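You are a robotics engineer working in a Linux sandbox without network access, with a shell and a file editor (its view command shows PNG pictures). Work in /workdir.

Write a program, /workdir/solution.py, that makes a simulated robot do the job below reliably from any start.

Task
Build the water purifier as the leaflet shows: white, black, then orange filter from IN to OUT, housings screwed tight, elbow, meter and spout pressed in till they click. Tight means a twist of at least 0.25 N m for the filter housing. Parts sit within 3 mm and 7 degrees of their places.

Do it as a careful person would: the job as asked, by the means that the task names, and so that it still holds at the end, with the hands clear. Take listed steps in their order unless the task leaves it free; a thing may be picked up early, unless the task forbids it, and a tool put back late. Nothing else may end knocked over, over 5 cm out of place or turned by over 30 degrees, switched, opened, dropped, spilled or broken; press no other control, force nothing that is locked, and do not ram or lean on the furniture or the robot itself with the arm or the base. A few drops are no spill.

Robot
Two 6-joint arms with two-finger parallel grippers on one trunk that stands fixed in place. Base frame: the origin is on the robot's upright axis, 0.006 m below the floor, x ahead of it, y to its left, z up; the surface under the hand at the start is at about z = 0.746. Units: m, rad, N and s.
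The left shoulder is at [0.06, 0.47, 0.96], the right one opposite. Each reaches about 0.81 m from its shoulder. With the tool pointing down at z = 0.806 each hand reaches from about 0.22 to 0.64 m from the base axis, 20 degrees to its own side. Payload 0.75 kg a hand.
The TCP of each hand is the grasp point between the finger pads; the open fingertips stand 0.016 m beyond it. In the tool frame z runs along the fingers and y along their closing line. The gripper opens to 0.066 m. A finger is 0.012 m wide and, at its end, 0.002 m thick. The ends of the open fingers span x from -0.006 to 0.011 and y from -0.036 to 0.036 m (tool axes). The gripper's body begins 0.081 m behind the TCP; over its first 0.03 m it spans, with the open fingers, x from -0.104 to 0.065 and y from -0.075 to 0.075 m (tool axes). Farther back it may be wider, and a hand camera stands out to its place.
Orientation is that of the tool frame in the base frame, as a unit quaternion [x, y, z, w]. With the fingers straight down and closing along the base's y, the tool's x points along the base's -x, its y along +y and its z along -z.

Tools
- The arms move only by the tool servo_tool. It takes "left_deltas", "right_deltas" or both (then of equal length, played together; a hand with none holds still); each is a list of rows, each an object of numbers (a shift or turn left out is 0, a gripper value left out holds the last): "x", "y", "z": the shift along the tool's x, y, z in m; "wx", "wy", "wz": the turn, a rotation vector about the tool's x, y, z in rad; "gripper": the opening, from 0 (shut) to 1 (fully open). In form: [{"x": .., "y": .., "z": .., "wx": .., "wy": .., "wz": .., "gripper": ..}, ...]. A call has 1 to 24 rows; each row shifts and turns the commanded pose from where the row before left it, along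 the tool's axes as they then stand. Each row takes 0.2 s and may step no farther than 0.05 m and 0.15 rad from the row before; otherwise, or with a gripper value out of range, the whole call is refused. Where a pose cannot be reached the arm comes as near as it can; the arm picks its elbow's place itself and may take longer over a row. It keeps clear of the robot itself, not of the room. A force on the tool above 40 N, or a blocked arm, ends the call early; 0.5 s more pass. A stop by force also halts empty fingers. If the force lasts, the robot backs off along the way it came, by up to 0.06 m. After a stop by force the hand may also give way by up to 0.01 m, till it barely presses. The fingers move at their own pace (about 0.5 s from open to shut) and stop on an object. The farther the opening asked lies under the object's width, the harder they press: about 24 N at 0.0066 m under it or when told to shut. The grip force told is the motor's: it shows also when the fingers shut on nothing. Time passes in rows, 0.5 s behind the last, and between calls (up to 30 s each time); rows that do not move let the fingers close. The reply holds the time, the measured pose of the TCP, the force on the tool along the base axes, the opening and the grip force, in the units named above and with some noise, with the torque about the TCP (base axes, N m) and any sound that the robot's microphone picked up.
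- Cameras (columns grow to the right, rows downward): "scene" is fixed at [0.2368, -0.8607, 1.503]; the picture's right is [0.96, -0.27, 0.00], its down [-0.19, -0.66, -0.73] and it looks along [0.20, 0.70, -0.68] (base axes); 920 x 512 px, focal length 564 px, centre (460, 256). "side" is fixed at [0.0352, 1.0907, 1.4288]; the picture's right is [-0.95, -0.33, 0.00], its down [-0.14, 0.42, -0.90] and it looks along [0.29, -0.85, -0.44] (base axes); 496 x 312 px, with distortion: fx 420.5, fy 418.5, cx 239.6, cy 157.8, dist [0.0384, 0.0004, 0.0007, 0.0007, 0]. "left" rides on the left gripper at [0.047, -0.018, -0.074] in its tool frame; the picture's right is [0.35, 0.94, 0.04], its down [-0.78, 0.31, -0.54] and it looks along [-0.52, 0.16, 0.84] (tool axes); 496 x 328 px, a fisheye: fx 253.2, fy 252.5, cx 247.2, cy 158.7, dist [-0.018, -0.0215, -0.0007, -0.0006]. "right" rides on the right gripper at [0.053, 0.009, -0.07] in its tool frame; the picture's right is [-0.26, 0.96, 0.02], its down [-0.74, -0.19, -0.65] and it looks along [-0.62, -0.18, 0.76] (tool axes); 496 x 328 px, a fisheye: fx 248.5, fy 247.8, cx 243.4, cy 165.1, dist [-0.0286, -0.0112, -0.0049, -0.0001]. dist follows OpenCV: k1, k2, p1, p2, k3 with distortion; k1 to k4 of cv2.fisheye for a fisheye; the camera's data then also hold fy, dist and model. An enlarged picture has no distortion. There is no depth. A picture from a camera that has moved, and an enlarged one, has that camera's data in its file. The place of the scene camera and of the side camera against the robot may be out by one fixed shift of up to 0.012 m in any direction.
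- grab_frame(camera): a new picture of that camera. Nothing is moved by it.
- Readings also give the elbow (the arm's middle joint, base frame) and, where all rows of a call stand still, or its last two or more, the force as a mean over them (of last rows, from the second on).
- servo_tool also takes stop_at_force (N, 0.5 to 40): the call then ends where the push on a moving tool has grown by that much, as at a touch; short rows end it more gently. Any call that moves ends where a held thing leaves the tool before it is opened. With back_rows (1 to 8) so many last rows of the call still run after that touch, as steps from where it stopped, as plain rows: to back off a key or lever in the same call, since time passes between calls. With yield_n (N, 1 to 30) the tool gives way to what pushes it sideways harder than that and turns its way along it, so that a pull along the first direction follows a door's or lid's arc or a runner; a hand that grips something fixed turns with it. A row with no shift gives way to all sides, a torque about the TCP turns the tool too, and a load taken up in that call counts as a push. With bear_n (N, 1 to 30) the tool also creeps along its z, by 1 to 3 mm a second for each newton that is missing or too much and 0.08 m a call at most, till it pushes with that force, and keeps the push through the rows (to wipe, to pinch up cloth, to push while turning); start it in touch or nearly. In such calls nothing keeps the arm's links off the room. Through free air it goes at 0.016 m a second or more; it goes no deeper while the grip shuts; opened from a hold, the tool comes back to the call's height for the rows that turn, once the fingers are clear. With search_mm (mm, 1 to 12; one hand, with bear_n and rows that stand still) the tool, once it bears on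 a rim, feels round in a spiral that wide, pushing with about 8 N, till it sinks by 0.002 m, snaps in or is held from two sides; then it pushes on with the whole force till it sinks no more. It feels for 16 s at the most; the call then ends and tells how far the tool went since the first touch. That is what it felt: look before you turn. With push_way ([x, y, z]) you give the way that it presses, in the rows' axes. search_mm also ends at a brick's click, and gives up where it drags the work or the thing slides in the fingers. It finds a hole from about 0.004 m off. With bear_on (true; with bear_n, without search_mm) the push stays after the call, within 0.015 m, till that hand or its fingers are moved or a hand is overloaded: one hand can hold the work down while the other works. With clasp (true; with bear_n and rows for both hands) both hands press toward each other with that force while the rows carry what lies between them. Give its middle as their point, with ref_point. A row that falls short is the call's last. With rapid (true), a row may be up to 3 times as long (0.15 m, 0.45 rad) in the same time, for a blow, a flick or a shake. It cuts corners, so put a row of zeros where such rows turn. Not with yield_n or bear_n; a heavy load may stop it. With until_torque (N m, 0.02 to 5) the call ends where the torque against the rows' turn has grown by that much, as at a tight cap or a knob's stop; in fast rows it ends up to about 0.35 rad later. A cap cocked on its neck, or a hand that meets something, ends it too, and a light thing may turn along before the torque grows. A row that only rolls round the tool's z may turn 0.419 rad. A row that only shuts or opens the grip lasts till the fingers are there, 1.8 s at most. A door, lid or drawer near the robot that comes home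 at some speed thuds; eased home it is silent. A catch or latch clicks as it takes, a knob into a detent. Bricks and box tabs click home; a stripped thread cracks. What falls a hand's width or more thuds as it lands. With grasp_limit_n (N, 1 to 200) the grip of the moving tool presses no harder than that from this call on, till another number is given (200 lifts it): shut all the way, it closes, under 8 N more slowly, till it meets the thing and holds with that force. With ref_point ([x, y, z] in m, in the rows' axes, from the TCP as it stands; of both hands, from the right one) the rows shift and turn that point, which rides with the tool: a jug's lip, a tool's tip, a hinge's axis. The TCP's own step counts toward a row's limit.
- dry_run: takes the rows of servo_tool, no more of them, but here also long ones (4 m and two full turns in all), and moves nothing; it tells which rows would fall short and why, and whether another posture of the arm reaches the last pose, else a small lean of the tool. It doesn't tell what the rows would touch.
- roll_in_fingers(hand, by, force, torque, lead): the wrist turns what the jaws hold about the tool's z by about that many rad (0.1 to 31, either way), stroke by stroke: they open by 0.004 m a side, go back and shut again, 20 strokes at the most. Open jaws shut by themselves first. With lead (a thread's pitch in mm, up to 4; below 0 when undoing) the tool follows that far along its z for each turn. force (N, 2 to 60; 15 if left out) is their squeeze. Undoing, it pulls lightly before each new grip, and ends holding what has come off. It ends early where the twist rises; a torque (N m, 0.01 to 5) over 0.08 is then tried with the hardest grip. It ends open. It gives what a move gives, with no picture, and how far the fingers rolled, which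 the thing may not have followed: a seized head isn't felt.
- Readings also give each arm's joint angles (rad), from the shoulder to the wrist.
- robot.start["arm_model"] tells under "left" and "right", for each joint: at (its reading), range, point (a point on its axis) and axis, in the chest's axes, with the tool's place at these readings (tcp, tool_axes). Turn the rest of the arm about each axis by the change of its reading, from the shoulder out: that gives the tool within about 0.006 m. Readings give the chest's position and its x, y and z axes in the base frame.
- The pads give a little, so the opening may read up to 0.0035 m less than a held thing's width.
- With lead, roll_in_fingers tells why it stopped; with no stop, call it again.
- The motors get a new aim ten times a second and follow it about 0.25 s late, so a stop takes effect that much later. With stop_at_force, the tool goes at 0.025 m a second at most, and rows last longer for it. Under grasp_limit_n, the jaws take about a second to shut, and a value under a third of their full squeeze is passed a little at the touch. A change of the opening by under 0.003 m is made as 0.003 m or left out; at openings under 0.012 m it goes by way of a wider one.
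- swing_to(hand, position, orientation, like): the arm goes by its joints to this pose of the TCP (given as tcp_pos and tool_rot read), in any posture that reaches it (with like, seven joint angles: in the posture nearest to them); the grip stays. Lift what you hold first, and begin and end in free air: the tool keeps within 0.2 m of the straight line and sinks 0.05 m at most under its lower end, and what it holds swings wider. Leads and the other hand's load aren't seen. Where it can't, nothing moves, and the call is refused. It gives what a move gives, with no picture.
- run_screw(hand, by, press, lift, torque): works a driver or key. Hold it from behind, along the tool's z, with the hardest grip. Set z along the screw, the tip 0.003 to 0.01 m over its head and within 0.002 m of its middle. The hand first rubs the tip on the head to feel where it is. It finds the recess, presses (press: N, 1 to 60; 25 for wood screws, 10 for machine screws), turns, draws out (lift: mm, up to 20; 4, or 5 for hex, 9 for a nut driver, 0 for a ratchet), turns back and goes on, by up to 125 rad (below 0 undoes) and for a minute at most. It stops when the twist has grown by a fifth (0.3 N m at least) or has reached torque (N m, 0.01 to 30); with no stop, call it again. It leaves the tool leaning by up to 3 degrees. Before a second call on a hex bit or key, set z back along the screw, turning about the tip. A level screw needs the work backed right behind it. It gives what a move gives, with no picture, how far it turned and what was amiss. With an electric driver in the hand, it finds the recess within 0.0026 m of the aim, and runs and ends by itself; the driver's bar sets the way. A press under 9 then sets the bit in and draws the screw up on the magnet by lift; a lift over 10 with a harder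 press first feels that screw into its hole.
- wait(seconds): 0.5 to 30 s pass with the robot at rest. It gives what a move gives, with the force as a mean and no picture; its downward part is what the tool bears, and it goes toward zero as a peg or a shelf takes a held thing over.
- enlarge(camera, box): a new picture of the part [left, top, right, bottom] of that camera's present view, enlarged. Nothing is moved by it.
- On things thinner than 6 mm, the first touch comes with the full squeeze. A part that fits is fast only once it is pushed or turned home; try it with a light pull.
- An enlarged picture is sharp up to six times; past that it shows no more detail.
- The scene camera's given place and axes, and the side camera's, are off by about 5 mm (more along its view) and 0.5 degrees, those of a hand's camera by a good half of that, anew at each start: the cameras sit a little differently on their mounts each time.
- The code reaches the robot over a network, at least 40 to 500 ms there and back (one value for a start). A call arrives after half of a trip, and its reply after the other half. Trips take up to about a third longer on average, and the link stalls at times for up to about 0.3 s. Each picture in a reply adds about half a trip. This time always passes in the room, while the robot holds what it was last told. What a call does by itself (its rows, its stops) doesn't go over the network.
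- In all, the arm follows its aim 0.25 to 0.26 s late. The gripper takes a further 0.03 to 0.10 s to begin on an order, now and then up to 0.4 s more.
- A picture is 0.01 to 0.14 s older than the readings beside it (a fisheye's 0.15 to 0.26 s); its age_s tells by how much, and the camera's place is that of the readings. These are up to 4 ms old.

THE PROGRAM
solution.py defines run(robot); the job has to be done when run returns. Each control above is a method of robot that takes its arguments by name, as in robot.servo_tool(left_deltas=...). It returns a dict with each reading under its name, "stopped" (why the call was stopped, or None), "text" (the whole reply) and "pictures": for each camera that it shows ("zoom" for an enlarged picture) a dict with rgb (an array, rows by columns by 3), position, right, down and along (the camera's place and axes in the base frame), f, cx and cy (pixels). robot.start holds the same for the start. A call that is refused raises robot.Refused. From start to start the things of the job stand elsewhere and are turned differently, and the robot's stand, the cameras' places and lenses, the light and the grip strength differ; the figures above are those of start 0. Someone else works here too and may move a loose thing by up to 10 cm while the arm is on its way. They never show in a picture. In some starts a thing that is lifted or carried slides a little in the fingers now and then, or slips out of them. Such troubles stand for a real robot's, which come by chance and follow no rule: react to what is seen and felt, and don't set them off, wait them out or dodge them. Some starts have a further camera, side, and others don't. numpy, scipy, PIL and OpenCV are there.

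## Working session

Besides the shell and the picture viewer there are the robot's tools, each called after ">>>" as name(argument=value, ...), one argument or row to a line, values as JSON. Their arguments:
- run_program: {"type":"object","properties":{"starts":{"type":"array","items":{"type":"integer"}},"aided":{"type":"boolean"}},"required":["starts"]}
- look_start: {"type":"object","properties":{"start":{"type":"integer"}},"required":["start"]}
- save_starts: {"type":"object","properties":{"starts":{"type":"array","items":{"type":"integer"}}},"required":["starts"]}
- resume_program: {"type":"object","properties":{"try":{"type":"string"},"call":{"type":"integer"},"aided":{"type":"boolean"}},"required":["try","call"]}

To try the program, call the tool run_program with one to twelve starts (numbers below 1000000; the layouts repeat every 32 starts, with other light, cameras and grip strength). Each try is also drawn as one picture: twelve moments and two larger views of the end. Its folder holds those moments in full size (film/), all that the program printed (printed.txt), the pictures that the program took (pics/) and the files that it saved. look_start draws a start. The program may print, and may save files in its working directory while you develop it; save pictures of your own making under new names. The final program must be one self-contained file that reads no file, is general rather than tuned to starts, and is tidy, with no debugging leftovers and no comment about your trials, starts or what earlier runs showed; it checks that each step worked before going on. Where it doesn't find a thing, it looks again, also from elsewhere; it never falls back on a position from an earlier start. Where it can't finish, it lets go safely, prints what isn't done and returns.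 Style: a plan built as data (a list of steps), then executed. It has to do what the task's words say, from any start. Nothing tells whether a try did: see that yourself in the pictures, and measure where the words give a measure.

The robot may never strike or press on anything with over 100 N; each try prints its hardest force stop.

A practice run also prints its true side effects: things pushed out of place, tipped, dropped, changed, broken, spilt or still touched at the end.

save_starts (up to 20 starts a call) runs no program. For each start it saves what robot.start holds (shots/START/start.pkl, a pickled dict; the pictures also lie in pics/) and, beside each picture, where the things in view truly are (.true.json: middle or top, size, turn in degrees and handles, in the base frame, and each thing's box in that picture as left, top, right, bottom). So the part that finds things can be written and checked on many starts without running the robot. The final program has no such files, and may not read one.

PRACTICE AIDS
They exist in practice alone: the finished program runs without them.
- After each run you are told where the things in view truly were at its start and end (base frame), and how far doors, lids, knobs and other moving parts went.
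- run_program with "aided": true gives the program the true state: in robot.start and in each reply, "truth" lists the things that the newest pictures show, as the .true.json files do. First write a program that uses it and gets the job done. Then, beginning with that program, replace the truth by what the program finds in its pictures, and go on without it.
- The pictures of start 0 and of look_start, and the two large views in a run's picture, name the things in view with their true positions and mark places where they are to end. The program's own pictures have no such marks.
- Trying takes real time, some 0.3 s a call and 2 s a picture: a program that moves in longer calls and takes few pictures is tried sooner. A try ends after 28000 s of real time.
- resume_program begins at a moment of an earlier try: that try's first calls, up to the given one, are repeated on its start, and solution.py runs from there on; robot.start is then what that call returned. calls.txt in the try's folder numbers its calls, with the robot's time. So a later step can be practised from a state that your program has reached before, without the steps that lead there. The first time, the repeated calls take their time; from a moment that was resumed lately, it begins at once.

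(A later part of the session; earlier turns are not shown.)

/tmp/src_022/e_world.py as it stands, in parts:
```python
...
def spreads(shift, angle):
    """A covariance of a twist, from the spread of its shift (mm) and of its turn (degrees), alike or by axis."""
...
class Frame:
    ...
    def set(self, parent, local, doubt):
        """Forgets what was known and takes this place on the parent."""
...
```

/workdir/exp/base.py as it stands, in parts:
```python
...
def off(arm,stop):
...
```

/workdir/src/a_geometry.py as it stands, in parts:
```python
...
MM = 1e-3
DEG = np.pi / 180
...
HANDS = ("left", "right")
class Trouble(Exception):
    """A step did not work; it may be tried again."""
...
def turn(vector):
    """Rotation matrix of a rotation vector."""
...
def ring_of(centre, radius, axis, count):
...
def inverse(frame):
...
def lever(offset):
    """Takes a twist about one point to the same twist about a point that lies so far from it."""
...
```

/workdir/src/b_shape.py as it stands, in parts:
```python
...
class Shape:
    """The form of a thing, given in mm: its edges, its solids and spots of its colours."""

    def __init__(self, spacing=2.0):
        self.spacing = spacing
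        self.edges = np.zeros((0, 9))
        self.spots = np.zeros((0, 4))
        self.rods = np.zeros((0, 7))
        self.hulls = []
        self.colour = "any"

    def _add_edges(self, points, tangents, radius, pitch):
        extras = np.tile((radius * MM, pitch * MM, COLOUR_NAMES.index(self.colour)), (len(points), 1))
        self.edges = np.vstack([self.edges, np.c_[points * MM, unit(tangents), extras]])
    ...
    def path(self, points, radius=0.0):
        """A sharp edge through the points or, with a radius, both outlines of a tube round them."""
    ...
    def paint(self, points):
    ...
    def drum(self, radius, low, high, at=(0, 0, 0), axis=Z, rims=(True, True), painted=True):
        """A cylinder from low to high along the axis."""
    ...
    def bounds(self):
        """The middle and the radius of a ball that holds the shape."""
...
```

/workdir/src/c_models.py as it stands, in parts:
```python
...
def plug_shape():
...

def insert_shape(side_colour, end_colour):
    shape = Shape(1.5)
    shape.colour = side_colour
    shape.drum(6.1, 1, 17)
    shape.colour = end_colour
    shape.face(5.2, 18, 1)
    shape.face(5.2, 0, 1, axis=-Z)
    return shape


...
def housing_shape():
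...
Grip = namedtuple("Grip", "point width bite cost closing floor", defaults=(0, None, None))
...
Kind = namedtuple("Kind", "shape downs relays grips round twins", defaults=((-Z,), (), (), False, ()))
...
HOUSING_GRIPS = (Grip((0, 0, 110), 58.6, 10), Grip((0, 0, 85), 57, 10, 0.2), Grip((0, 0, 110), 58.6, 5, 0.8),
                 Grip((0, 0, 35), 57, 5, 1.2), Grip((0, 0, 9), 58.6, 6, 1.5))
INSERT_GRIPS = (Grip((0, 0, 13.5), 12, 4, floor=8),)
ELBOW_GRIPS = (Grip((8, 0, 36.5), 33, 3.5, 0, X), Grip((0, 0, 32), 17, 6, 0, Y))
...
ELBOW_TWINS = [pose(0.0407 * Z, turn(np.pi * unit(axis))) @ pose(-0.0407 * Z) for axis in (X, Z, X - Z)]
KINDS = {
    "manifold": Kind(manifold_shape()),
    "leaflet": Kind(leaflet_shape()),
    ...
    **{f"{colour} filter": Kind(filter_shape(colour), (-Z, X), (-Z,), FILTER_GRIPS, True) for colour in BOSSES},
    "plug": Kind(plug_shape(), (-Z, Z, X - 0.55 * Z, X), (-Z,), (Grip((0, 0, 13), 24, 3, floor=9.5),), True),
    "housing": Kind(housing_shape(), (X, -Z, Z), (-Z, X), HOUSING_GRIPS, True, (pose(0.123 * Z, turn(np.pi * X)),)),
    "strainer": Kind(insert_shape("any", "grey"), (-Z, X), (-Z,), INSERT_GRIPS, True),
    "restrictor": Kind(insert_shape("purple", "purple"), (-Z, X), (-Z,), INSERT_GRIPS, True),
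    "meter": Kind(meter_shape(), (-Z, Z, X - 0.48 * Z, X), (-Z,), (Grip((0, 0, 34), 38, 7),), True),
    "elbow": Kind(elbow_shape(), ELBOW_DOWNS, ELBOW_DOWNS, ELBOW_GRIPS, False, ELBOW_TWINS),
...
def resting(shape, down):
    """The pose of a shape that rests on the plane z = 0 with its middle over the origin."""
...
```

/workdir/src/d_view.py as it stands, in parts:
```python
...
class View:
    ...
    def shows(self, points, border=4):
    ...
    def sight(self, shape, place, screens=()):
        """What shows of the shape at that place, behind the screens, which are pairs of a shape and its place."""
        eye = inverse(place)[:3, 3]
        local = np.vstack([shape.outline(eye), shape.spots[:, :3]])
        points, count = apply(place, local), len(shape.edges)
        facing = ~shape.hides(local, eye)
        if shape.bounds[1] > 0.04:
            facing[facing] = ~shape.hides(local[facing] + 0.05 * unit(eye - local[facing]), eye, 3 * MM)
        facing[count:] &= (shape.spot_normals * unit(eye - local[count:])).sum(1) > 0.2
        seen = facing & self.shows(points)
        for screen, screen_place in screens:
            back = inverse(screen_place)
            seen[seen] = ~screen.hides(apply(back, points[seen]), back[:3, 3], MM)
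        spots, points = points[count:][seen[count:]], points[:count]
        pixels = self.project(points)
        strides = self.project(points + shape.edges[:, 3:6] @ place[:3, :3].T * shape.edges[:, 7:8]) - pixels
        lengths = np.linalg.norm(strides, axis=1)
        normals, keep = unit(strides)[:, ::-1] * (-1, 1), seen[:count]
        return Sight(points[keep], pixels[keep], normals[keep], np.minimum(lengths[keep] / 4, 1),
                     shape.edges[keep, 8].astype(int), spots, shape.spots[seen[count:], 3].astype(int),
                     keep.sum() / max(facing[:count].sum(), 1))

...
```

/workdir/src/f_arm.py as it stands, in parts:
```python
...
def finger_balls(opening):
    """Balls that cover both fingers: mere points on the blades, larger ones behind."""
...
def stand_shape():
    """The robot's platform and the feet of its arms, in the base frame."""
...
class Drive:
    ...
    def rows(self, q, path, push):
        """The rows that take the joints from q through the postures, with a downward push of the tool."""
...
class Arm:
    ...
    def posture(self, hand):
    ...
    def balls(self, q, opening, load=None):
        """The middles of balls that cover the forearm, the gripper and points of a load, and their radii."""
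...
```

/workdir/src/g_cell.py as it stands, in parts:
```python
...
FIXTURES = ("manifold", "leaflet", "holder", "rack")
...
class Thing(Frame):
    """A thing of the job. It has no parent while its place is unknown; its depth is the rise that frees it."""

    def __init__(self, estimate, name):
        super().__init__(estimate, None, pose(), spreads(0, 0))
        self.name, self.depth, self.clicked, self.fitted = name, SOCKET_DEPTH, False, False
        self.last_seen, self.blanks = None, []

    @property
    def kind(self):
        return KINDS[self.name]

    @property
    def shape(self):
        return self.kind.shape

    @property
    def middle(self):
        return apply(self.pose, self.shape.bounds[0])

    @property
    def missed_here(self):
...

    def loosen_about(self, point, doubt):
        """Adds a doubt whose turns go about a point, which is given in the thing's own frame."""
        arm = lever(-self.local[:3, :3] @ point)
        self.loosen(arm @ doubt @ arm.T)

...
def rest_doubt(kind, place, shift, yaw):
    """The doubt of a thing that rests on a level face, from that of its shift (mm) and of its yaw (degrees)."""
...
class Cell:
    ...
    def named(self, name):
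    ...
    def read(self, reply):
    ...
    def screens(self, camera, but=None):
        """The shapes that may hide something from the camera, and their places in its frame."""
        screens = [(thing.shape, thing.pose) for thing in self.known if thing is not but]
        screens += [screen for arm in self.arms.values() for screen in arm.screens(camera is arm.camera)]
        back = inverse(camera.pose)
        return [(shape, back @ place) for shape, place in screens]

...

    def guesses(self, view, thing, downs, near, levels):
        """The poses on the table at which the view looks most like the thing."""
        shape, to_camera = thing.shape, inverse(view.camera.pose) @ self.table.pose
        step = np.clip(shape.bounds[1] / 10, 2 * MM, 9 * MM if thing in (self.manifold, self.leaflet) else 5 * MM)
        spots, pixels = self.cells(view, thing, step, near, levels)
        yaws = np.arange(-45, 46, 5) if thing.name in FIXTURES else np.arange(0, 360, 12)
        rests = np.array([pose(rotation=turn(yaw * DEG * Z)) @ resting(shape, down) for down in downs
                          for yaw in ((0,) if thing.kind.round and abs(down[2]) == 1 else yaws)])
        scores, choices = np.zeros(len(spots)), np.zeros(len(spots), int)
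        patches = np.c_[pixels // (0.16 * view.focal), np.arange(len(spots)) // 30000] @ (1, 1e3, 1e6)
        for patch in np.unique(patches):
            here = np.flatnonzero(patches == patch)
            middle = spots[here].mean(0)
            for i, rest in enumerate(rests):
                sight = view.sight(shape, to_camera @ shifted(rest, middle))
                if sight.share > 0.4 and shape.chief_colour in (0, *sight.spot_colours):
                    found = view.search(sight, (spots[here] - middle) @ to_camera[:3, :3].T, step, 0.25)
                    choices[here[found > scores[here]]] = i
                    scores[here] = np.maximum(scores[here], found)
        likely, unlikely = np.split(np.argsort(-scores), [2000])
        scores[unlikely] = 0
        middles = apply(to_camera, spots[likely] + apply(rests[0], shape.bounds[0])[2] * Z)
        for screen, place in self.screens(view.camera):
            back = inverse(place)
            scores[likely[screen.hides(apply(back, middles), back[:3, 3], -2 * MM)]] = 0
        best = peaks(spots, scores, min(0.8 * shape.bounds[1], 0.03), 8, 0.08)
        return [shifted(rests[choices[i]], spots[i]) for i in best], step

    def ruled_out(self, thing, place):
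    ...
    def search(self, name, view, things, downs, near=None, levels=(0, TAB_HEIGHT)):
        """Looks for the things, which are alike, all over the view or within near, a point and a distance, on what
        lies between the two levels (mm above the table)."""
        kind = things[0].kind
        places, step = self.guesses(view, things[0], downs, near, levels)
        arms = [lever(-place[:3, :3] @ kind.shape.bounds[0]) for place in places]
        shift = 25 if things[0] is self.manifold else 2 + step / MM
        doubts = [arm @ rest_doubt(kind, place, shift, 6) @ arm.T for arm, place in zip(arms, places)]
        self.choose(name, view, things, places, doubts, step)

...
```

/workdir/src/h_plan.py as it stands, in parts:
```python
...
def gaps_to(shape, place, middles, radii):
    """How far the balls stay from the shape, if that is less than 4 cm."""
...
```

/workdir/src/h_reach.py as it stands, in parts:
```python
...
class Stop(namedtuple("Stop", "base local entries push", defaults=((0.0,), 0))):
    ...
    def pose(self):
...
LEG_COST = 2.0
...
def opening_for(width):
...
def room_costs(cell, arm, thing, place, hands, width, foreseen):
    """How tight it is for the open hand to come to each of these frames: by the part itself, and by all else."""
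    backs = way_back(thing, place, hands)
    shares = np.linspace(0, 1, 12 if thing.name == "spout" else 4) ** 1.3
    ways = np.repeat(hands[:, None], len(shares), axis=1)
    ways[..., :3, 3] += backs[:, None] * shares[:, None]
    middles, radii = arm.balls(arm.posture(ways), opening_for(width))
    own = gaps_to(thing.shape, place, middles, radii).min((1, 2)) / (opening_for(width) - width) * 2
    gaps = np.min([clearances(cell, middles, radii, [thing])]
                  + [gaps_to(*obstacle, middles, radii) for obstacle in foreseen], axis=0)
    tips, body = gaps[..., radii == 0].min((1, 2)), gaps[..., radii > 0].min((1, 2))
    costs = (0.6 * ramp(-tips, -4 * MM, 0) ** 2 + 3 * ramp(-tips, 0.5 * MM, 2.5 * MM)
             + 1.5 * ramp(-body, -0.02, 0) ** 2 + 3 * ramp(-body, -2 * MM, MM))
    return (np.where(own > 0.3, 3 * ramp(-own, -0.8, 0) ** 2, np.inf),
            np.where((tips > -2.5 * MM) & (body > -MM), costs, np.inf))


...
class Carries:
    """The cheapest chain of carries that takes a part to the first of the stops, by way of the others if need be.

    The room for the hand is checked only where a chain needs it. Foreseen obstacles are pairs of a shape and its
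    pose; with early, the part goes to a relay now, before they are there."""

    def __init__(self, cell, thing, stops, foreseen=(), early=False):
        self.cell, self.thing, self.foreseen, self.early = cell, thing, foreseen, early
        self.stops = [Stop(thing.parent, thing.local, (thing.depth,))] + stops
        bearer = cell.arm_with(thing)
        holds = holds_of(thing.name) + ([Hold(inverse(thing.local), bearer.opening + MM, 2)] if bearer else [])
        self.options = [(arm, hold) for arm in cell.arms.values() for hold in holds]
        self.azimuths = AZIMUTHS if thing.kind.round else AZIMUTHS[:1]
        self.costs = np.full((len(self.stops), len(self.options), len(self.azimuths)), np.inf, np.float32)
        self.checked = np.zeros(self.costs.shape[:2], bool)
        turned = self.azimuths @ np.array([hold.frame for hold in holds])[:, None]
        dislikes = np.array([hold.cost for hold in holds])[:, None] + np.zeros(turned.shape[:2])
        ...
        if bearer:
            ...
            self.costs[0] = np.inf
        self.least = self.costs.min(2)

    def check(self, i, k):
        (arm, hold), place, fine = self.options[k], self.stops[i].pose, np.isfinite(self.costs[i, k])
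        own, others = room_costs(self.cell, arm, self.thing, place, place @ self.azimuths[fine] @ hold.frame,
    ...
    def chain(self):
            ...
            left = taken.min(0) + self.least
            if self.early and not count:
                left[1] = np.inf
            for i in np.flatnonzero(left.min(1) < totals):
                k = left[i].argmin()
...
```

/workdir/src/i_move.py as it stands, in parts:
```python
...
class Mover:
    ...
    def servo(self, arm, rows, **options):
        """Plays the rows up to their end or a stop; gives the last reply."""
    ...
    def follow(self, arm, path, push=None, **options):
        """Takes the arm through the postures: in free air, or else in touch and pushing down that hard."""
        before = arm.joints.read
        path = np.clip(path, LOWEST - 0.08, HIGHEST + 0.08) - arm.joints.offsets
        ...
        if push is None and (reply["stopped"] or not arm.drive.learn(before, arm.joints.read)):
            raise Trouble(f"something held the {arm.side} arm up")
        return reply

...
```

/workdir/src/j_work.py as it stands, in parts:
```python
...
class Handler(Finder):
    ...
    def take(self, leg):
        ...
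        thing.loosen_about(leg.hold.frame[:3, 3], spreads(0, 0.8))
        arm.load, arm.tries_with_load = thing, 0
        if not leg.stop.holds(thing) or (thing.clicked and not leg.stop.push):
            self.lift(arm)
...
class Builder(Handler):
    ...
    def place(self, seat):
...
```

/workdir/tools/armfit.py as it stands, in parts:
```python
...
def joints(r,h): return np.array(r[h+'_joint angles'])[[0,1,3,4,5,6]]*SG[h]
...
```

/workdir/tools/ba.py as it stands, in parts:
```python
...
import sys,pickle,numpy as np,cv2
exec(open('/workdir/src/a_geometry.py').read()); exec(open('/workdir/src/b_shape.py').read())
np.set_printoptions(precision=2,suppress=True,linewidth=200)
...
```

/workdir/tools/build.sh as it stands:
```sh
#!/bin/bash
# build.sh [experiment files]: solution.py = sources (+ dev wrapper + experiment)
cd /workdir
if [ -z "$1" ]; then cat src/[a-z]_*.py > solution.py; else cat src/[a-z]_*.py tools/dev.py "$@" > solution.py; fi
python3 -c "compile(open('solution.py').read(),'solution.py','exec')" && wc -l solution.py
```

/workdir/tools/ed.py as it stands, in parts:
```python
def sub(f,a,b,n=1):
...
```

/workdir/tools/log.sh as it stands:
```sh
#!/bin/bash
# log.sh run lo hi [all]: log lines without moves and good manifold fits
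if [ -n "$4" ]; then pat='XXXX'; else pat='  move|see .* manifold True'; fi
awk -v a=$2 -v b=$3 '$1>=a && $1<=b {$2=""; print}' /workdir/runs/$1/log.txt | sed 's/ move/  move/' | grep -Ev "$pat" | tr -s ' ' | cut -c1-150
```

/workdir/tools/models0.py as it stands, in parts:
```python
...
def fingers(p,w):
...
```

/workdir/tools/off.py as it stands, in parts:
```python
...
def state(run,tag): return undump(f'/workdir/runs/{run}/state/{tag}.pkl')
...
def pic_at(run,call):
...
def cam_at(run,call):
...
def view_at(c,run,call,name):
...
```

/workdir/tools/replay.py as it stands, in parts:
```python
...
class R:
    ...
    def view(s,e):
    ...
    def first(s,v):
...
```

```bash
cd /workdir && cat tools/ed.py; ls tools; cat > /tmp/e1.py <<'EOF'
exec(open('/workdir/tools/ed.py').read())
def rep(path, a, b):
    s = open(path).read(); assert s.count(a) == 1, (path, a, s.count(a)); open(path, 'w').write(s.replace(a, b))
# back off after a hold-up
rep('src/i_move.py', '''        """Takes the arm through the postures: in free air, or else in touch and pushing down that hard."""
''', '''        """Takes the arm through the postures: in touch and pushing down that hard, or else in free air, where it goes
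        back a little along its way if it is held up."""
''')
rep('src/i_move.py', '''            raise Trouble(f"something held the {arm.side} arm up")
''', '''            passed = np.vstack([before, path[:np.abs(path - arm.joints.read).sum(1).argmin()]])
            self.servo(arm, arm.drive.rows(arm.joints.read, passed[:-3:-1], 0) + [{}])
            raise Trouble(f"something held the {arm.side} arm up")
''')
# shut fingers in the room check
rep('src/h_reach.py', '''    """How tight it is for the open hand to come to each of these frames: by the part itself, and by all else."""''',
 '''    """How tight it is for the hand to come to each of these frames and leave: by the part itself, and by all else."""''')
rep('src/h_reach.py', '''    middles, radii = arm.balls(arm.posture(ways), opening_for(width))
    own = gaps_to(thing.shape, place, middles, radii).min((1, 2)) / (opening_for(width) - width) * 2
''', '''    q, opening = arm.posture(ways), opening_for(width)
    own = gaps_to(thing.shape, place, *arm.balls(q, opening)).min((1, 2)) / (opening - width) * 2
    middles, radii = arm.balls(q, opening, finger_balls(width)[::2, :3])
''')
# toppled parts are stood up first
rep('src/g_cell.py', '''        self.last_seen, self.blanks = None, []
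''', '''        self.last_seen, self.blanks, self.taken_toppled = None, [], False
''')
rep('src/g_cell.py', '''    def loosen_about(self, point, doubt):''', '''    @property
    def toppled(self):
        """Whether it is a small round part off its foot; the lean of such a part is hard to see in the fingers."""
        return self.kind.round and self.shape.bounds[1] < 0.035 and self.pose[2, 2] < 0.8

    def loosen_about(self, point, doubt):''')
rep('src/j_work.py', '''        arm.load, arm.tries_with_load = thing, 0
''', '''        arm.load, arm.tries_with_load, thing.taken_toppled = thing, 0, thing.toppled
''')
rep('src/h_reach.py', '''    pose; with early, the part goes to a relay now, before they are there."""
''', '''    pose; with early, the part goes to a relay now, before they are there. A toppled part is stood up first."""
''')
rep('src/h_reach.py', '''        self.least = self.costs.min(2)

''', '''        self.least = self.costs.min(2)
        self.haste_cost = np.inf if early else 4 * LEG_COST * (thing.taken_toppled if bearer else thing.toppled)

''')
rep('src/h_reach.py', '''            if self.early and not count:
                left[1] = np.inf
''', '''            left[1] += 0 if count else self.haste_cost
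''')
# plug twin
rep('src/c_models.py', '''    "plug": Kind(plug_shape(), (-Z, Z, X - 0.55 * Z, X), (-Z,), (Grip((0, 0, 13), 24, 3, floor=9.5),), True),
    "housing": Kind(housing_shape(), (X, -Z, Z), (-Z, X), HOUSING_GRIPS, True, (pose(0.123 * Z, turn(np.pi * X)),)),
    "strainer": Kind(insert_shape("any", "grey"), (-Z, X), (-Z,), INSERT_GRIPS, True),
    "restrictor": Kind(insert_shape("purple", "purple"), (-Z, X), (-Z,), INSERT_GRIPS, True),
''', '''    "plug": Kind(plug_shape(), (-Z, Z, X - 0.55 * Z, X), (-Z,), PLUG_GRIPS, True, (pose(0.017 * Z, UPENDED),)),
    "housing": Kind(housing_shape(), (X, -Z, Z), (-Z, X), HOUSING_GRIPS, True, (pose(0.123 * Z, UPENDED),)),
    "strainer": Kind(insert_shape("grey", shiny=True), (-Z, X), (-Z,), INSERT_GRIPS, True),
    "restrictor": Kind(insert_shape("purple"), (-Z, X), (-Z,), INSERT_GRIPS, True),
''')
rep('src/c_models.py', '''INSERT_GRIPS = (''', '''PLUG_GRIPS = (Grip((0, 0, 13), 24, 3, floor=9.5),)
INSERT_GRIPS = (''')
rep('src/c_models.py', '''KINDS = {
''', '''UPENDED = turn(np.pi * X)
KINDS = {
''')
# shiny strainer
rep('src/c_models.py', '''def insert_shape(side_colour, end_colour):
    shape = Shape(1.5)
    shape.colour = side_colour
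    shape.drum(6.1, 1, 17)
    shape.colour = end_colour
''', '''def insert_shape(colour, shiny=False):
    shape = Shape(1.5, shiny)
    shape.colour = "any" if shiny else colour
    shape.drum(6.1, 1, 17, painted=False)
    shape.colour = colour
    for height in (6, 12):
        shape.paint(ring_of((0, 0, height), 6.1, Z, 10))
''')
rep('src/b_shape.py', '''    """The form of a thing, given in mm: its edges, its solids and spots of its colours."""

    def __init__(self, spacing=2.0):
        self.spacing = spacing
''', '''    """The form of a thing, given in mm: its edges, its solids and spots of its colours. A shiny thing mirrors the
    table, and shows its own colour only where it faces up."""

    def __init__(self, spacing=2.0, shiny=False):
        self.spacing, self.shiny = spacing, shiny
''')
rep('src/d_view.py', '''        seen = facing & self.shows(points)
''', '''        if shape.shiny:
            facing[count:] &= shape.spot_normals @ (self.camera.pose @ place)[2, :3] > 0.7
        seen = facing & self.shows(points)
''')
rep('src/g_cell.py', '''        screens = [(thing.shape, thing.pose) for thing in self.known if thing is not but]
''', '''        screens = [(stand_shape(), pose())] + [(thing.shape, thing.pose) for thing in self.known if thing is not but]
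''')
EOF
python3 /tmp/e1.py; cat tools/off.py; grep -n "strainer" runs/034_start*/log.txt | grep "LOCATED\|TOPPLED" | cut -c1-170
```

```text
def sub(f,a,b,n=1):
    f='/workdir/'+f; s=open(f).read(); assert s.count(a)>=1,(f,a); assert n==0 or s.count(a)==1,('many',f,a); open(f,'w').write(s.replace(a,b))
def between(f,a,b,new):
    f='/workdir/'+f; s=open(f).read(); i=s.index(a); j=s.index(b,i+1) if b else len(s); open(f,'w').write(s[:i]+new+s[j:])
armfit.py
ba.py
build.sh
calls.py
dev.py
ed.py
ends.sh
f.sh
fits.py
ghost.py
lib.py
log.sh
models0.py
models1.py
mont.py
near.py
off.py
plan_test_old.py
poses.py
replay.py
seq.py
import os; os.environ['OMP_NUM_THREADS']='1'; os.environ['OPENBLAS_NUM_THREADS']='1'
os.makedirs('/tmp/off',exist_ok=True); os.chdir('/tmp/off')
exec(open('/workdir/tools/lib.py').read()); exec(compile(open('/workdir/tools/dev.py').read(),'dev.py','exec'))
def pic(run,n,name='zoom'):
    p=glob.glob(f'/workdir/runs/{run}/pics/{n:03d}_{name}.png')[0]; d=json.load(open(p[:-4]+'.json')); d={k:np.array(v) if isinstance(v,list) else v for k,v in d.items()}; d['rgb']=cv2.imread(p)[...,::-1].copy(); return d
def state(run,tag): return undump(f'/workdir/runs/{run}/state/{tag}.pkl')
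class Fake:
    Refused=Exception
    def __init__(s,run,n=0): s.run=run; s.files=sorted(glob.glob(f'/workdir/runs/{run}/pics/*_zoom.png')); s.i=n
    def enlarge(s,camera,box): s.i+=1; return {'pictures':{'zoom':pic(s.run,int(os.path.basename(s.files[s.i-1])[:3]))}}
TN={'sealing ring':'ring','filter plug':'plug','inlet strainer':'strainer','flow restrictor':'restrictor','filter housing':'housing','inlet elbow':'elbow','pressure meter':'meter'}
def truth(n):
    out={}
    for f in glob.glob(f'/workdir/shots/{n}/pics/*.true.json'):
        d=json.load(open(f)); d=d if isinstance(d,list) else d['things']
        for t in d: out[(t['name'],tuple(t['centre']))]=(TN.get(t['name'],t['name']),np.array(t['centre']))
    return list(out.values())
def pic_at(run,call):
    calls=[l.split() for l in open(f'/workdir/runs/{run}/calls.txt')]; k=sum(c[3]=='enlarge' for c in calls[:call]); f=sorted(glob.glob(f'/workdir/runs/{run}/pics/*_zoom.png'),key=lambda p:int(os.path.basename(p).split('_')[0]))
    return pic(run,int(os.path.basename(f[k-1]).split('_')[0]))
def cam_at(run,call):
    l=open(f'/workdir/runs/{run}/calls.txt').readlines()[call-1]; return next(n for n in ('scene','side','left','right') if n in l)
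def view_at(c,run,call,name):
    p=pic_at(run,call)
    if name in HANDS: c.arms[name].read(picture_pose(p)@inverse(c.arms[name].mount))
    return View(p,c.cameras[name])
def looks(run,what,lo=0,hi=9999):
    out=[]
    for l in open(f'/workdir/runs/{run}/log.txt'):
        w=l.split()
        if len(w)>4 and w[2]=='see' and what in l and lo<=int(w[0])<=hi: out.append((int(w[0]),w[3]))
    return list(dict.fromkeys(out))
runs/034_start0/log.txt:226: 266  501.2 TOPPLED strainer
runs/034_start0/log.txt:229: 273  505.4 LOCATED strainer True [ 475.3 -458.9  758.9] [ 481.7 -464.9  754.9] [0. 0. 1.]
runs/034_start0/log.txt:1529:1328 2013.9 LOCATED strainer False [ 484.6 -460.   767.3]
runs/034_start0/log.txt:1533:1335 2018.5 LOCATED strainer True [ 484.6 -460.   767.3] [ 485.8 -465.   752.9] [-0.5 -0.9  0. ]
runs/034_start2/log.txt:183: 234  389.6 TOPPLED strainer
runs/034_start2/log.txt:186: 241  394.6 LOCATED strainer True [ 538.  -391.6  744.7] [ 537.6 -395.2  740. ] [0. 0. 1.]
runs/034_start2/log.txt:1435:1204 1764.4 LOCATED strainer True [ 539.3 -386.4  740.5] [ 190.9 -517.9  740.6] [ 0. -0.  1.]
runs/034_start9/log.txt:193: 257  374.1 TOPPLED strainer
runs/034_start9/log.txt:218: 343  440.8 LOCATED strainer False [ 532.9 -226.   748.9]
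runs/034_start9/log.txt:244: 432  507.6 LOCATED strainer False [ 532.9 -226.   748.9]
runs/034_start9/log.txt:1638:1565 2002.6 LOCATED strainer True None [553.  386.7 742.3] [-0.2  1.   0. ]
runs/034_start9/log.txt:1668:1659 2078.7 LOCATED strainer False [553.  386.7 742.3]
runs/034_start9/log.txt:1695:1746 2145.4 LOCATED strainer False [553.  386.7 742.3]
runs/034_start9/log.txt:1705:1782 2164.6 LOCATED strainer True [553.  386.7 742.3] [ 525.1 -219.9  742.3] [0.3 1.  0. ]
```

```bash
cd /workdir && cat > /tmp/e2.py <<'EOF'
exec(open('/workdir/tools/ed.py').read())
sub('src/g_cell.py', '''    def guesses(self, view, thing, downs, near, levels):
        """The poses on the table at which the view looks most like the thing."""
        shape, to_camera = thing.shape, inverse(view.camera.pose) @ self.table.pose
        step = np.clip(shape.bounds[1] / 10, 2 * MM, 9 * MM if thing in (self.manifold, self.leaflet) else 5 * MM)
        spots, pixels = self.cells(view, thing, step, near, levels)
        yaws = np.arange(-45, 46, 5) if thing.name in FIXTURES else np.arange(0, 360, 12)
        rests = np.array([pose(rotation=turn(yaw * DEG * Z)) @ resting(shape, down) for down in downs
''', '''    def guesses(self, view, thing, down, step, spots, pixels):
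        """The poses on the table, with that way down, at which the view looks most like the thing."""
        shape, to_camera = thing.shape, inverse(view.camera.pose) @ self.table.pose
        yaws = np.arange(-45, 46, 5) if thing.name in FIXTURES else np.arange(0, 360, 12)
        rests = np.array([pose(rotation=turn(yaw * DEG * Z)) @ resting(shape, down)
''')
sub('src/g_cell.py', '''        kind = things[0].kind
        places, step = self.guesses(view, things[0], downs, near, levels)
        arms = [lever(-place[:3, :3] @ kind.shape.bounds[0]) for place in places]
        shift = 25 if things[0] is self.manifold else 2 + step / MM
        doubts = [arm @ rest_doubt(kind, place, shift, 6) @ arm.T for arm, place in zip(arms, places)]
''', '''        thing, (middle, radius) = things[0], things[0].shape.bounds
        step = np.clip(radius / 10, 2 * MM, 9 * MM if thing in (self.manifold, self.leaflet) else 5 * MM)
        cells = self.cells(view, thing, step, near, levels)
        places = [place for down in downs for place in self.guesses(view, thing, down, step, *cells)]
        arms = [lever(-place[:3, :3] @ middle) for place in places]
        shift = 25 if thing is self.manifold else 2 + step / MM
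        doubts = [arm @ rest_doubt(thing.kind, place, shift, 6) @ arm.T for arm, place in zip(arms, places)]
''')
EOF
python3 /tmp/e2.py; grep -n "guesses\|def search" tools/*.py; cat > /tmp/t1.py <<'EOF'
exec(open('/workdir/tools/off.py').read())
for run,lo,hi,last in (('034_start0',266,273,(475.3,-458.9,758.9)),('034_start2',234,241,(538,-391.6,744.7)),('034_start9',257,280,(532.9,-226,748.9))):
    calls=[l for l in open(f'/workdir/runs/{run}/calls.txt')]
    for n in range(lo,hi):
        if 'enlarge' in calls[n-1]:
            p=pic_at(run,n)
            if p['f']>420: continue
            name=cam_at(run,n)
            if name not in HANDS: continue
            w=state(run,'s6'); c=w.cell
            for a in c.arms.values(): a.opening=.066
            t=c.named('strainer')[0]; t.set(None,pose(),spreads(0,0)); t.blanks=[]
            v=view_at(c,run,n,name); c.photo=lambda *a:v
            t0=time.time(); c.search(name,v,[t],t.kind.downs,(np.array(last)*MM,.14),(0,30))
            print(run,n,name,t.parent and (t.middle/MM,t.pose[:3,2]),round(time.time()-t0,1))
EOF
python3 /tmp/t1.py 2>&1 | tail -20
```

```text
tools/ba.py:56:def search(v,shape,rel,R,extra=()):
Traceback (most recent call last):
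  File "/tmp/t1.py", line 8, in <module>
    name=cam_at(run,n)
  File "<string>", line 22, in cam_at
StopIteration
```

```bash
cd /workdir && sed -n 268,273p runs/034_start0/calls.txt | cut -c1-150; sed -i "s/name=cam_at(run,n)/name='right'/" /tmp/t1.py; python3 /tmp/t1.py 2>&1 | tail -20
```

```text
268 505.4 s servo_tool
269 505.6 s enlarge
270 506.2 s enlarge
271 506.4 s enlarge
272 506.7 s enlarge
273 506.9 s enlarge
Traceback (most recent call last):
  File "/tmp/t1.py", line 14, in <module>
    t0=time.time(); c.search(name,v,[t],t.kind.downs,(np.array(last)*MM,.14),(0,30))
                    ~~~~~~~~^^^^^^^^^^^^^^^^^^^^^^^^^^^^^^^^^^^^^^^^^^^^^^^^^^^^^^^^
  File "dev.py", line 32, in <lambda>
  File "dev.py", line 56, in _
  File "/workdir/src/g_cell.py", line 325, in search
    arms = [lever(-place[:3, :3] @ middle) for place in places]
                   ~~~~~^^^^^^^^
TypeError: list indices must be integers or slices, not tuple
```

```bash
cd /workdir && python3 - <<'EOF'
exec(open('/workdir/tools/ed.py').read())
sub('src/g_cell.py','for i in best], step\n','for i in best]\n')
EOF
python3 /tmp/t1.py 2>&1 | tail -20
```

```text
034_start0 269 right (array([ 482.9, -461.2,  752. ]), array([-0.5, -0.9, -0. ])) 0.6
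034_start2 237 right (array([ 537.8, -392.9,  737.1]), array([-0.5, -0.9, -0. ])) 0.2
034_start9 260 right (array([ 524.6, -221. ,  740.4]), array([-0.3, -0.9, -0. ])) 0.4
034_start9 268 right (array([ 529.5, -218.9,  743.3]), array([0., 0., 1.])) 0.4
```

```bash
cd /workdir && (timeout 500 python3 tools/poses.py plug meter strainer 2>&1 | tail -14 | cut -c1-200) & (cd /workdir && timeout 500 python3 tools/ghost.py 0 8 0.3 2>&1 | tail -16 | cut -c1-200); wait
```

```text
meter [-0. -0. -1.] 2 | 2 | 2 | 2 | 0s
meter [0. 0. 1.] 5 | 5 | 5 | 5 | 4s
meter [ 1.   0.  -0.5] 2 2 2 2 | 2 2 2 2 | 7 3 2 3 | 2 2 2 2 | 2s
meter [1. 0. 0.] 2 2 3 2 | 4 2 3 2 | inf 7 2 3 | 2 2 3 2 | 3s
strainer [-0. -0. -1.] 2 | 2 | 2 | 2 | 2s
strainer [1. 0. 0.] 5 5 11 5 | 7 6 6 5 | inf inf 6 9 | 7 7 11 7 | 44s
plug [-0. -0. -1.] 2 | 2 | 2 | 3 | 1s
plug [0. 0. 1.] 7 | 7 | 7 | 7 | 11s
plug [ 1.   0.  -0.6] 4 4 5 4 | 5 4 5 4 | 13 6 5 5 | 5 4 5 4 | 26s
plug [1. 0. 0.] 5 5 8 5 | 6 5 5 5 | inf 11 5 6 | 6 5 8 5 | 33s
0 ok 23 [95, 35, 125] 80s  
1 ok 24 [105, 125, 55] 61s  
2 ok 21 [95, 75, 135] 47s  
3 ok 22 [115, 65, 165] 51s {'SOMEONE moved white filter': 1} 
4 ok 24 [21, 55, 55] 77s  
5 ok 23 [45, 105, 45] 39s  
6 ok 24 [85, 45, 115] 73s  
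7 ok 23 [85, 115, 45] 44s  
```

```bash
cd /workdir; tools/build.sh exp/topple.py; rm -rf runs/02*/pics runs/030*/pics runs/031*/pics; df -h /workdir | tail -1
```

```text
2854 solution.py
/dev/vda        252G  5.3G   76G   7% /
```

>>> run_program(
  starts=[0,2,3,7,9],
)

```text
start 0: the program ran to its end; ended at 2259 s after 1432 calls; force stops 0; side effects: none; picture: runs/035_start0/film.png
truly, at the start (base frame, m): sealing ring middle [0.335, -0.027, 0.763], turned 99.0 degrees; white filter middle [0.454, -0.326, 0.794], turned 52.0 degrees; filter plug middle [0.516, -0.413, 0.755], turned -53.0 degrees; sealing ring middle [0.346, -0.117, 0.763], turned 97.0 degrees; black filter middle [0.593, -0.472, 0.794], turned -7.0 degrees; filter plug middle [0.675, 0.083, 0.755], turned 20.0 degrees; sealing ring middle [0.356, -0.206, 0.763], turned -64.0 degrees; orange filter middle [0.416, -0.414, 0.794], turned 152.0 degrees; filter plug middle [0.47, -0.499, 0.755], turned 16.0 degrees; inlet strainer middle [0.565, -0.561, 0.755], turned -157.0 degrees; flow restrictor middle [0.316, -0.321, 0.755], turned 160.0 degrees; filter housing middle [0.669, 0.235, 0.776], turned 96.0 degrees; filter housing middle [0.4, 0.363, 0.776], turned -162.0 degrees; filter housing middle [0.514, 0.181, 0.776], turned -75.0 degrees; inlet elbow middle [0.361, 0.259, 0.755], turned 60.0 degrees; pressure meter middle [0.583, 0.075, 0.767], turned -111.0 degrees
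truly, at the end (base frame, m): sealing ring middle [0.542, -0.048, 0.779], turned 115.0 degrees; white filter middle [0.543, -0.047, 0.84], turned 121.0 degrees; filter plug middle [0.546, -0.138, 0.888], turned -172.0 degrees; sealing ring middle [0.546, -0.137, 0.779], turned 58.0 degrees; black filter middle [0.546, -0.137, 0.84], turned 6.0 degrees; filter plug middle [0.548, -0.227, 0.888], turned 59.0 degrees; sealing ring middle [0.548, -0.227, 0.779], turned 18.0 degrees; orange filter middle [0.548, -0.227, 0.84], turned 43.0 degrees; filter plug middle [0.542, -0.047, 0.889], turned 26.0 degrees; flow restrictor middle [0.471, -0.264, 0.785], turned -58.0 degrees; filter housing middle [0.548, -0.227, 0.843], turned 129.0 degrees; filter housing middle [0.545, -0.137, 0.843], turned 170.0 degrees; filter housing middle [0.543, -0.047, 0.843], turned 162.0 degrees; inlet elbow middle [0.464, -0.007, 0.823], turned -87.0 degrees; pressure meter middle [0.466, -0.094, 0.799], turned -127.0 degrees; outlet spout middle [0.447, -0.265, 0.855], turned -88.0 degrees
set 0
DONE 626:housing needs another hold
calls 1432 pics 337 sim 2258s cpu 233s mem 272MB

start 2: the program ran to its end; ended at 1654 s after 1064 calls; force stops 0; side effects: none; picture: runs/035_start2/film.png
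truly, at the start (base frame, m): sealing ring middle [0.348, 0.025, 0.748], turned 92.0 degrees; white filter middle [0.767, -0.32, 0.779], turned 42.0 degrees; filter plug middle [0.278, -0.112, 0.74], turned 29.0 degrees; sealing ring middle [0.352, -0.07, 0.748], turned -88.0 degrees; black filter middle [0.335, -0.256, 0.779], turned -70.0 degrees; filter plug middle [0.429, -0.449, 0.74], turned 171.0 degrees; sealing ring middle [0.353, -0.155, 0.748], turned 92.0 degrees; orange filter middle [0.489, -0.35, 0.779], turned 86.0 degrees; filter plug middle [0.413, -0.1, 0.74], turned -34.0 degrees; inlet strainer middle [0.454, -0.256, 0.74], turned 132.0 degrees; flow restrictor middle [0.519, -0.244, 0.74], turned -68.0 degrees; filter housing middle [0.351, 0.443, 0.761], turned 29.0 degrees; filter housing middle [0.537, 0.184, 0.761], turned -175.0 degrees; filter housing middle [0.607, 0.417, 0.761], turned -150.0 degrees; inlet elbow middle [0.527, 0.275, 0.741], turned -14.0 degrees; pressure meter middle [0.303, 0.191, 0.752], turned 84.0 degrees
truly, at the end (base frame, m): 
set 0
FAILED 26 put the strainer into IN 102:meter is not where it was|1052:no hand can bring strainer to its place|1054:no hand can bring strainer to its place|1056:no hand can bring strainer to its place|1058:no hand can bring strainer to its place|1060:no hand can bring strainer to its place|1062:no hand can bring strainer to its place
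calls 1064 pics 308 sim 1585s cpu 376s mem 279MB

start 3: the program ran to its end; ended at 2678 s after 1428 calls; force stops 0; side effects: none; picture: runs/035_start3/film.png
truly, at the start (base frame, m): sealing ring middle [0.323, -0.09, 0.765], turned -86.0 degrees; white filter middle [0.424, -0.435, 0.796], turned -17.0 degrees; filter plug middle [0.467, -0.328, 0.757], turned -79.0 degrees; sealing ring middle [0.324, -0.177, 0.765], turned 71.0 degrees; black filter middle [0.644, -0.181, 0.796], turned 19.0 degrees; filter plug middle [0.496, -0.297, 0.757], turned 31.0 degrees; sealing ring middle [0.327, -0.265, 0.765], turned 92.0 degrees; orange filter middle [0.576, -0.345, 0.796], turned -93.0 degrees; filter plug middle [0.668, -0.335, 0.757], turned 20.0 degrees; inlet strainer middle [0.585, -0.109, 0.757], turned -106.0 degrees; flow restrictor middle [0.604, -0.267, 0.757], turned -158.0 degrees; filter housing middle [0.374, 0.369, 0.778], turned 157.0 degrees; filter housing middle [0.6, 0.188, 0.778], turned 62.0 degrees; filter housing middle [0.452, 0.257, 0.778], turned 12.0 degrees; inlet elbow middle [0.492, 0.127, 0.758], turned 112.0 degrees; pressure meter middle [0.505, 0.364, 0.769], turned 4.0 degrees
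truly, at the end (base frame, m): sealing ring middle [0.496, -0.01, 0.781], turned 102.0 degrees; white filter middle [0.495, -0.009, 0.842], turned -122.0 degrees; filter plug middle [0.517, -0.186, 0.89], turned 98.0 degrees; sealing ring middle [0.517, -0.188, 0.781], turned -179.0 degrees; black filter middle [0.506, -0.098, 0.842], turned -4.0 degrees; filter plug middle [0.495, -0.009, 0.89], turned 29.0 degrees; sealing ring middle [0.506, -0.099, 0.781], turned -123.0 degrees; orange filter middle [0.516, -0.187, 0.842], turned 112.0 degrees; filter plug middle [0.507, -0.098, 0.89], turned -23.0 degrees; filter housing middle [0.506, -0.098, 0.845], turned 157.0 degrees; filter housing middle [0.495, -0.009, 0.845], turned 75.0 degrees; filter housing middle [0.516, -0.188, 0.845], turned -38.0 degrees; inlet elbow middle [0.413, 0.024, 0.825], turned -83.0 degrees; pressure meter middle [0.423, -0.063, 0.801], turned -12.0 degrees; outlet spout middle [0.42, -0.235, 0.857], turned -82.0 degrees
set 1
DONE 114:something held right arm up|167:meter is not where it was
calls 1428 pics 356 sim 2677s cpu 338s mem 284MB

start 7: the program ran to its end; ended at 2593 s after 1500 calls; force stops 0; side effects: none; picture: runs/035_start7/film.png
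truly, at the start (base frame, m): sealing ring middle [0.329, -0.007, 0.76], turned -72.0 degrees; white filter middle [0.516, -0.571, 0.791], turned 61.0 degrees; filter plug middle [0.536, -0.264, 0.752], turned -168.0 degrees; sealing ring middle [0.327, -0.096, 0.76], turned -92.0 degrees; black filter middle [0.44, -0.246, 0.791], turned -58.0 degrees; filter plug middle [0.313, -0.328, 0.752], turned 52.0 degrees; sealing ring middle [0.326, -0.187, 0.76], turned 89.0 degrees; orange filter middle [0.601, -0.117, 0.791], turned -127.0 degrees; filter plug middle [0.462, -0.321, 0.752], turned -112.0 degrees; inlet strainer middle [0.287, -0.266, 0.752], turned 10.0 degrees; flow restrictor middle [0.372, 0.428, 0.752], turned 30.0 degrees; filter housing middle [0.534, 0.157, 0.773], turned -5.0 degrees; filter housing middle [0.553, 0.25, 0.773], turned -20.0 degrees; filter housing middle [0.438, 0.32, 0.773], turned 59.0 degrees; inlet elbow middle [0.351, 0.109, 0.753], turned -3.0 degrees; pressure meter middle [0.304, 0.371, 0.764], turned 23.0 degrees
truly, at the end (base frame, m): sealing ring middle [0.496, -0.143, 0.776], turned -30.0 degrees; white filter middle [0.493, 0.037, 0.837], turned -147.0 degrees; filter plug middle [0.494, -0.053, 0.885], turned -159.0 degrees; sealing ring middle [0.493, 0.038, 0.776], turned -62.0 degrees; black filter middle [0.495, -0.052, 0.837], turned -142.0 degrees; filter plug middle [0.496, -0.143, 0.885], turned -26.0 degrees; sealing ring middle [0.495, -0.052, 0.776], turned -89.0 degrees; orange filter middle [0.496, -0.142, 0.837], turned 154.0 degrees; filter plug middle [0.494, 0.037, 0.885], turned -42.0 degrees; inlet strainer middle [0.415, 0.071, 0.782], turned -34.0 degrees; flow restrictor middle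 [0.418, -0.179, 0.782], turned -168.0 degrees; filter housing middle [0.493, 0.037, 0.84], turned 83.0 degrees; filter housing middle [0.494, -0.053, 0.84], turned 150.0 degrees; filter housing middle [0.496, -0.143, 0.84], turned 33.0 degrees; inlet elbow middle [0.414, 0.078, 0.82], turned -89.0 degrees; pressure meter middle [0.416, -0.009, 0.797], turned 152.0 degrees
set 1
DONE 110:plug needs another hold|113:plug needs another hold|145:plug needs another hold|149:plug needs another hold|341:something held left arm up
calls 1500 pics 355 sim 2593s cpu 713s mem 302MB

start 9: the program ran to its end; ended at 2421 s after 1670 calls; force stops 2, the hardest at 42 N; side effects: none; picture: runs/035_start9/film.png
truly, at the start (base frame, m): sealing ring middle [0.39, 0.195, 0.75], turned 98.0 degrees; white filter middle [0.423, -0.157, 0.781], turned -172.0 degrees; filter plug middle [0.69, -0.205, 0.742], turned -8.0 degrees; sealing ring middle [0.403, 0.106, 0.75], turned 98.0 degrees; black filter middle [0.542, -0.132, 0.781], turned -157.0 degrees; filter plug middle [0.346, -0.078, 0.742], turned -20.0 degrees; sealing ring middle [0.416, 0.017, 0.75], turned 95.0 degrees; orange filter middle [0.437, -0.242, 0.781], turned 125.0 degrees; filter plug middle [0.584, -0.225, 0.742], turned 8.0 degrees; inlet strainer middle [0.557, -0.249, 0.743], turned -40.0 degrees; flow restrictor middle [0.662, 0.406, 0.743], turned -31.0 degrees; filter housing middle [0.661, -0.054, 0.764], turned 88.0 degrees; filter housing middle [0.706, 0.193, 0.764], turned 79.0 degrees; filter housing middle [0.789, 0.455, 0.764], turned -52.0 degrees; inlet elbow middle [0.622, 0.517, 0.744], turned 149.0 degrees; pressure meter middle [0.552, 0.348, 0.755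], turned 151.0 degrees
truly, at the end (base frame, m): sealing ring middle [0.581, 0.202, 0.766], turned 23.0 degrees; white filter middle [0.581, 0.202, 0.828], turned -45.0 degrees; filter plug middle [0.564, 0.022, 0.876], turned 42.0 degrees; sealing ring middle [0.572, 0.112, 0.766], turned 31.0 degrees; black filter middle [0.573, 0.111, 0.828], turned -48.0 degrees; filter plug middle [0.573, 0.111, 0.876], turned 70.0 degrees; sealing ring middle [0.565, 0.022, 0.766], turned 44.0 degrees; orange filter middle [0.564, 0.022, 0.828], turned 166.0 degrees; inlet strainer middle [0.506, 0.244, 0.773], turned 117.0 degrees; flow restrictor middle [0.483, -0.005, 0.773], turned -14.0 degrees; filter housing middle [0.581, 0.202, 0.83], turned -174.0 degrees; filter housing middle [0.564, 0.022, 0.83], turned 159.0 degrees; filter housing middle [0.573, 0.112, 0.83], turned 146.0 degrees; inlet elbow middle [0.507, 0.251, 0.811], turned -95.0 degrees; pressure meter middle [0.499, 0.164, 0.787], turned -114.0 degrees; outlet spout middle [0.46, -0.003, 0.843], turned -96.0 degrees
set 0
DONE 643:plug is not where it was|1290:something held right arm up|1294:something held right arm up|1297:something held right arm up|1311:strainer needs another hold
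calls 1670 pics 379 sim 2420s cpu 291s mem 232MB
```

```bash
cd /workdir && grep -h "FAILMOVE" runs/035_start{3,7,9}/log.txt | cut -c1-230; tools/log.sh 035_start9 1270 1312 | grep -v " at \|search\|see " | cut -c1-200; tools/log.sh 035_start7 325 345 | grep -v " at \|search\|see " | cut -c1-200; grep "STEP" runs/035_start7/log.txt | sed -n 5,12p
```

```text
 114  229.5   FAILMOVE right 1 [ 3.5 -1.7 11.4 -0.4  1.1 -1.4] dq [ -5.2 -18.7  -7.1   4.2  19.6  45.5] q [-0.08, 0.91, 1.42, 0.74, 1.51, -2.5] F [10.6, -1.7, -3.6]
 341  823.1   FAILMOVE left 2 [-0.9  1.1 24.5  0.8  0.4 -0.2] dq [ -1.1 -31.8 -27.3   4.   73.6  -4.5] q [-1.02, 0.8, 1.21, -0.08, 1.18, 2.16] F [0.3, -1.4, -6.1]
1290 1828.7   FAILMOVE right 2 [-2.3  1.9 13.6  1.2  0.3  0.7] dq [ -0.7 -24.8  11.  -15.9  17.5  26.6] q [0.72, 1.0, 1.3, 2.1, 0.54, -2.37] F [8.3, 8.1, -7.5]
1294 1835.3   FAILMOVE right 1 [ 1.1  1.6 12.6  0.7 -0.4  0.1] dq [ -0.6 -21.    3.5  -8.2   2.8  11.5] q [0.72, 1.01, 1.3, 2.11, 0.55, -2.38] F [-17.3, -15.3, 11.6]
1297 1841.1   FAILMOVE right 1 [ 1.5  2.   8.7  0.7 -0.4 -0. ] dq [  0.6 -11.1  -2.6   1.2   1.1   3.7] q [0.72, 1.0, 1.3, 2.1, 0.54, -2.37] F [2.4, -0.1, 2.6]
1279 CLOSED strainer op 11.2 of 12.0 [ 2.1 1.8 -1.6 0. 0.3 -0.4]
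1286 INHAND strainer [-0.2 -0. 0.6 0.3 1.9 -0. ]
1286 LEG strainer 9.7 2.3s right held tilt 22>68 w12 from [ 522.6 -221.2 772.5] to [508.6 50.7 29.8] yaw 80 False
1290 TROUBLE something held the right arm up
1290 FAILMOVE right 2 [-2.3 1.9 13.6 1.2 0.3 0.7] dq [ -0.7 -24.8 11. -15.9 17.5 26.6] q [0.72, 1.0, 1.3, 2.1, 0.54, -2.37] F [8.3, 8.1, -7.5]
1290 LEG strainer 10.4 2.3s right held tilt 69>68 w12 from [506.1 52.9 800.7] to [508.6 50.7 29.8] yaw 80 False
1292 INHAND strainer [0. 0. 0. 0. 0. 0.]
1294 TROUBLE something held the right arm up
1294 FAILMOVE right 1 [ 1.1 1.6 12.6 0.7 -0.4 0.1] dq [ -0.6 -21. 3.5 -8.2 2.8 11.5] q [0.72, 1.01, 1.3, 2.11, 0.55, -2.38] F [-17.3, -15.3, 11.6]
1294 LEG strainer 11.0 2.3s right held tilt 69>68 w12 from [509.8 52.5 795.7] to [508.6 50.7 29.8] yaw 80 False
1297 TROUBLE something held the right arm up
1297 FAILMOVE right 1 [ 1.5 2. 8.7 0.7 -0.4 -0. ] dq [ 0.6 -11.1 -2.6 1.2 1.1 3.7] q [0.72, 1.0, 1.3, 2.1, 0.54, -2.37] F [2.4, -0.1, 2.6]
1301 INHAND strainer [ 0.3 -0. 0.2 0. 1.4 0.3]
1311 SEEN strainer True [ -86.5 -161. -23.5 -24.7 -65.3 -26.2]
1311 TROUBLE the strainer needs another hold
1311 LEG strainer 8.7 3.7s right tilt 25>65 w12 from [474.3 -46. 742.1] to [510.6 75.6 29.9] yaw 40 False
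330 TOPPLED housing
335 LOCATED housing True [424.2 229.8 804.6] [424.6 230.3 804.7] [-0. 0. -1.]
335 STEP 9 topple ring
341 TROUBLE something held the left arm up
341 FAILMOVE left 2 [-0.9 1.1 24.5 0.8 0.4 -0.2] dq [ -1.1 -31.8 -27.3 4. 73.6 -4.5] q [-1.02, 0.8, 1.21, -0.08, 1.18, 2.16] F [0.3, -1.4, -6.1]
  80  114.2 STEP 4 topple plug
 206  564.5 STEP 5 topple meter
 238  627.1 STEP 6 topple restrictor
 269  682.0 STEP 7 topple black filter
 302  734.0 STEP 8 topple housing
 335  796.2 STEP 9 topple ring
 376  888.5 STEP 10 lay a ring round the white filter's boss
 407  923.6 STEP 11 lay a ring round the black filter's boss
```

```bash
cd /workdir && python3 tools/near.py 035_start9 s26 right "0.72, 1.0, 1.3, 2.1, 0.54, -2.37" 11.2 | head -6; python3 tools/near.py 035_start7 s9 left "-1.02, 0.8, 1.21, -0.08, 1.18, 2.16" 15 | head -6; cat > /tmp/p.py <<'EOF'
exec(open('/workdir/tools/off.py').read())
ims=[pic_at('035_start9',1292)['rgb'],pic_at('035_start7',338)['rgb']]
cv2.imwrite('/workdir/v/a.png',np.hstack([cv2.resize(i,(496,496)) for i in ims])[...,::-1])
EOF
python3 /tmp/p.py; ls runs/035_start9/film | head -20; sed -n 335,343p runs/035_start7/calls.txt
```

```text
tcp [505.9  39.  796.2] x [-1.3 -3.5 -9.3] y [-9.4  3.4  0. ] z [ 3.2  8.7 -3.8] table 0.7361129383167843
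-2 manifold [ 19.6  11.2 -39.7] 0.0
18 table [ 60.8  13.5 -80.5] 0.016
20 rack [ 60.8  13.5 -80.5] 0.016
23 housing [ 12.8 -16.9  -5.7] 0.0
29 ring [ 11.4 -13.7   1.3] 0.0
tcp [319.1  19.9 799.5] x [10.  -0.1 -0.9] y [ -0.1 -10.   -0. ] z [ -0.9   0.  -10. ] table 0.7433114904060559
25 rack [ 8.5  8.9 16.3] 0.0
39 table [ 8.5  8.9 16.3] 0.0
39 table [ 8.5  7.5 16.3] 0.0
40 manifold [ -9.   24.5 -60. ] 0.013000000000000001
40 leaflet [ -9.   24.5 -60. ] 0.013000000000000001
00_0s.png
01_57s.png
02_137s.png
03_244s.png
04_381s.png
05_584s.png
06_804s.png
07_1053s.png
08_1304s.png
09_1607s.png
10_1977s.png
11_2421s.png
335 797.7 s enlarge
336 811.0 s servo_tool
337 816.4 s servo_tool
338 820.4 s servo_tool
339 820.5 s enlarge
340 821.9 s servo_tool
341 823.1 s servo_tool
342 824.1 s servo_tool
343 825.6 s servo_tool
```

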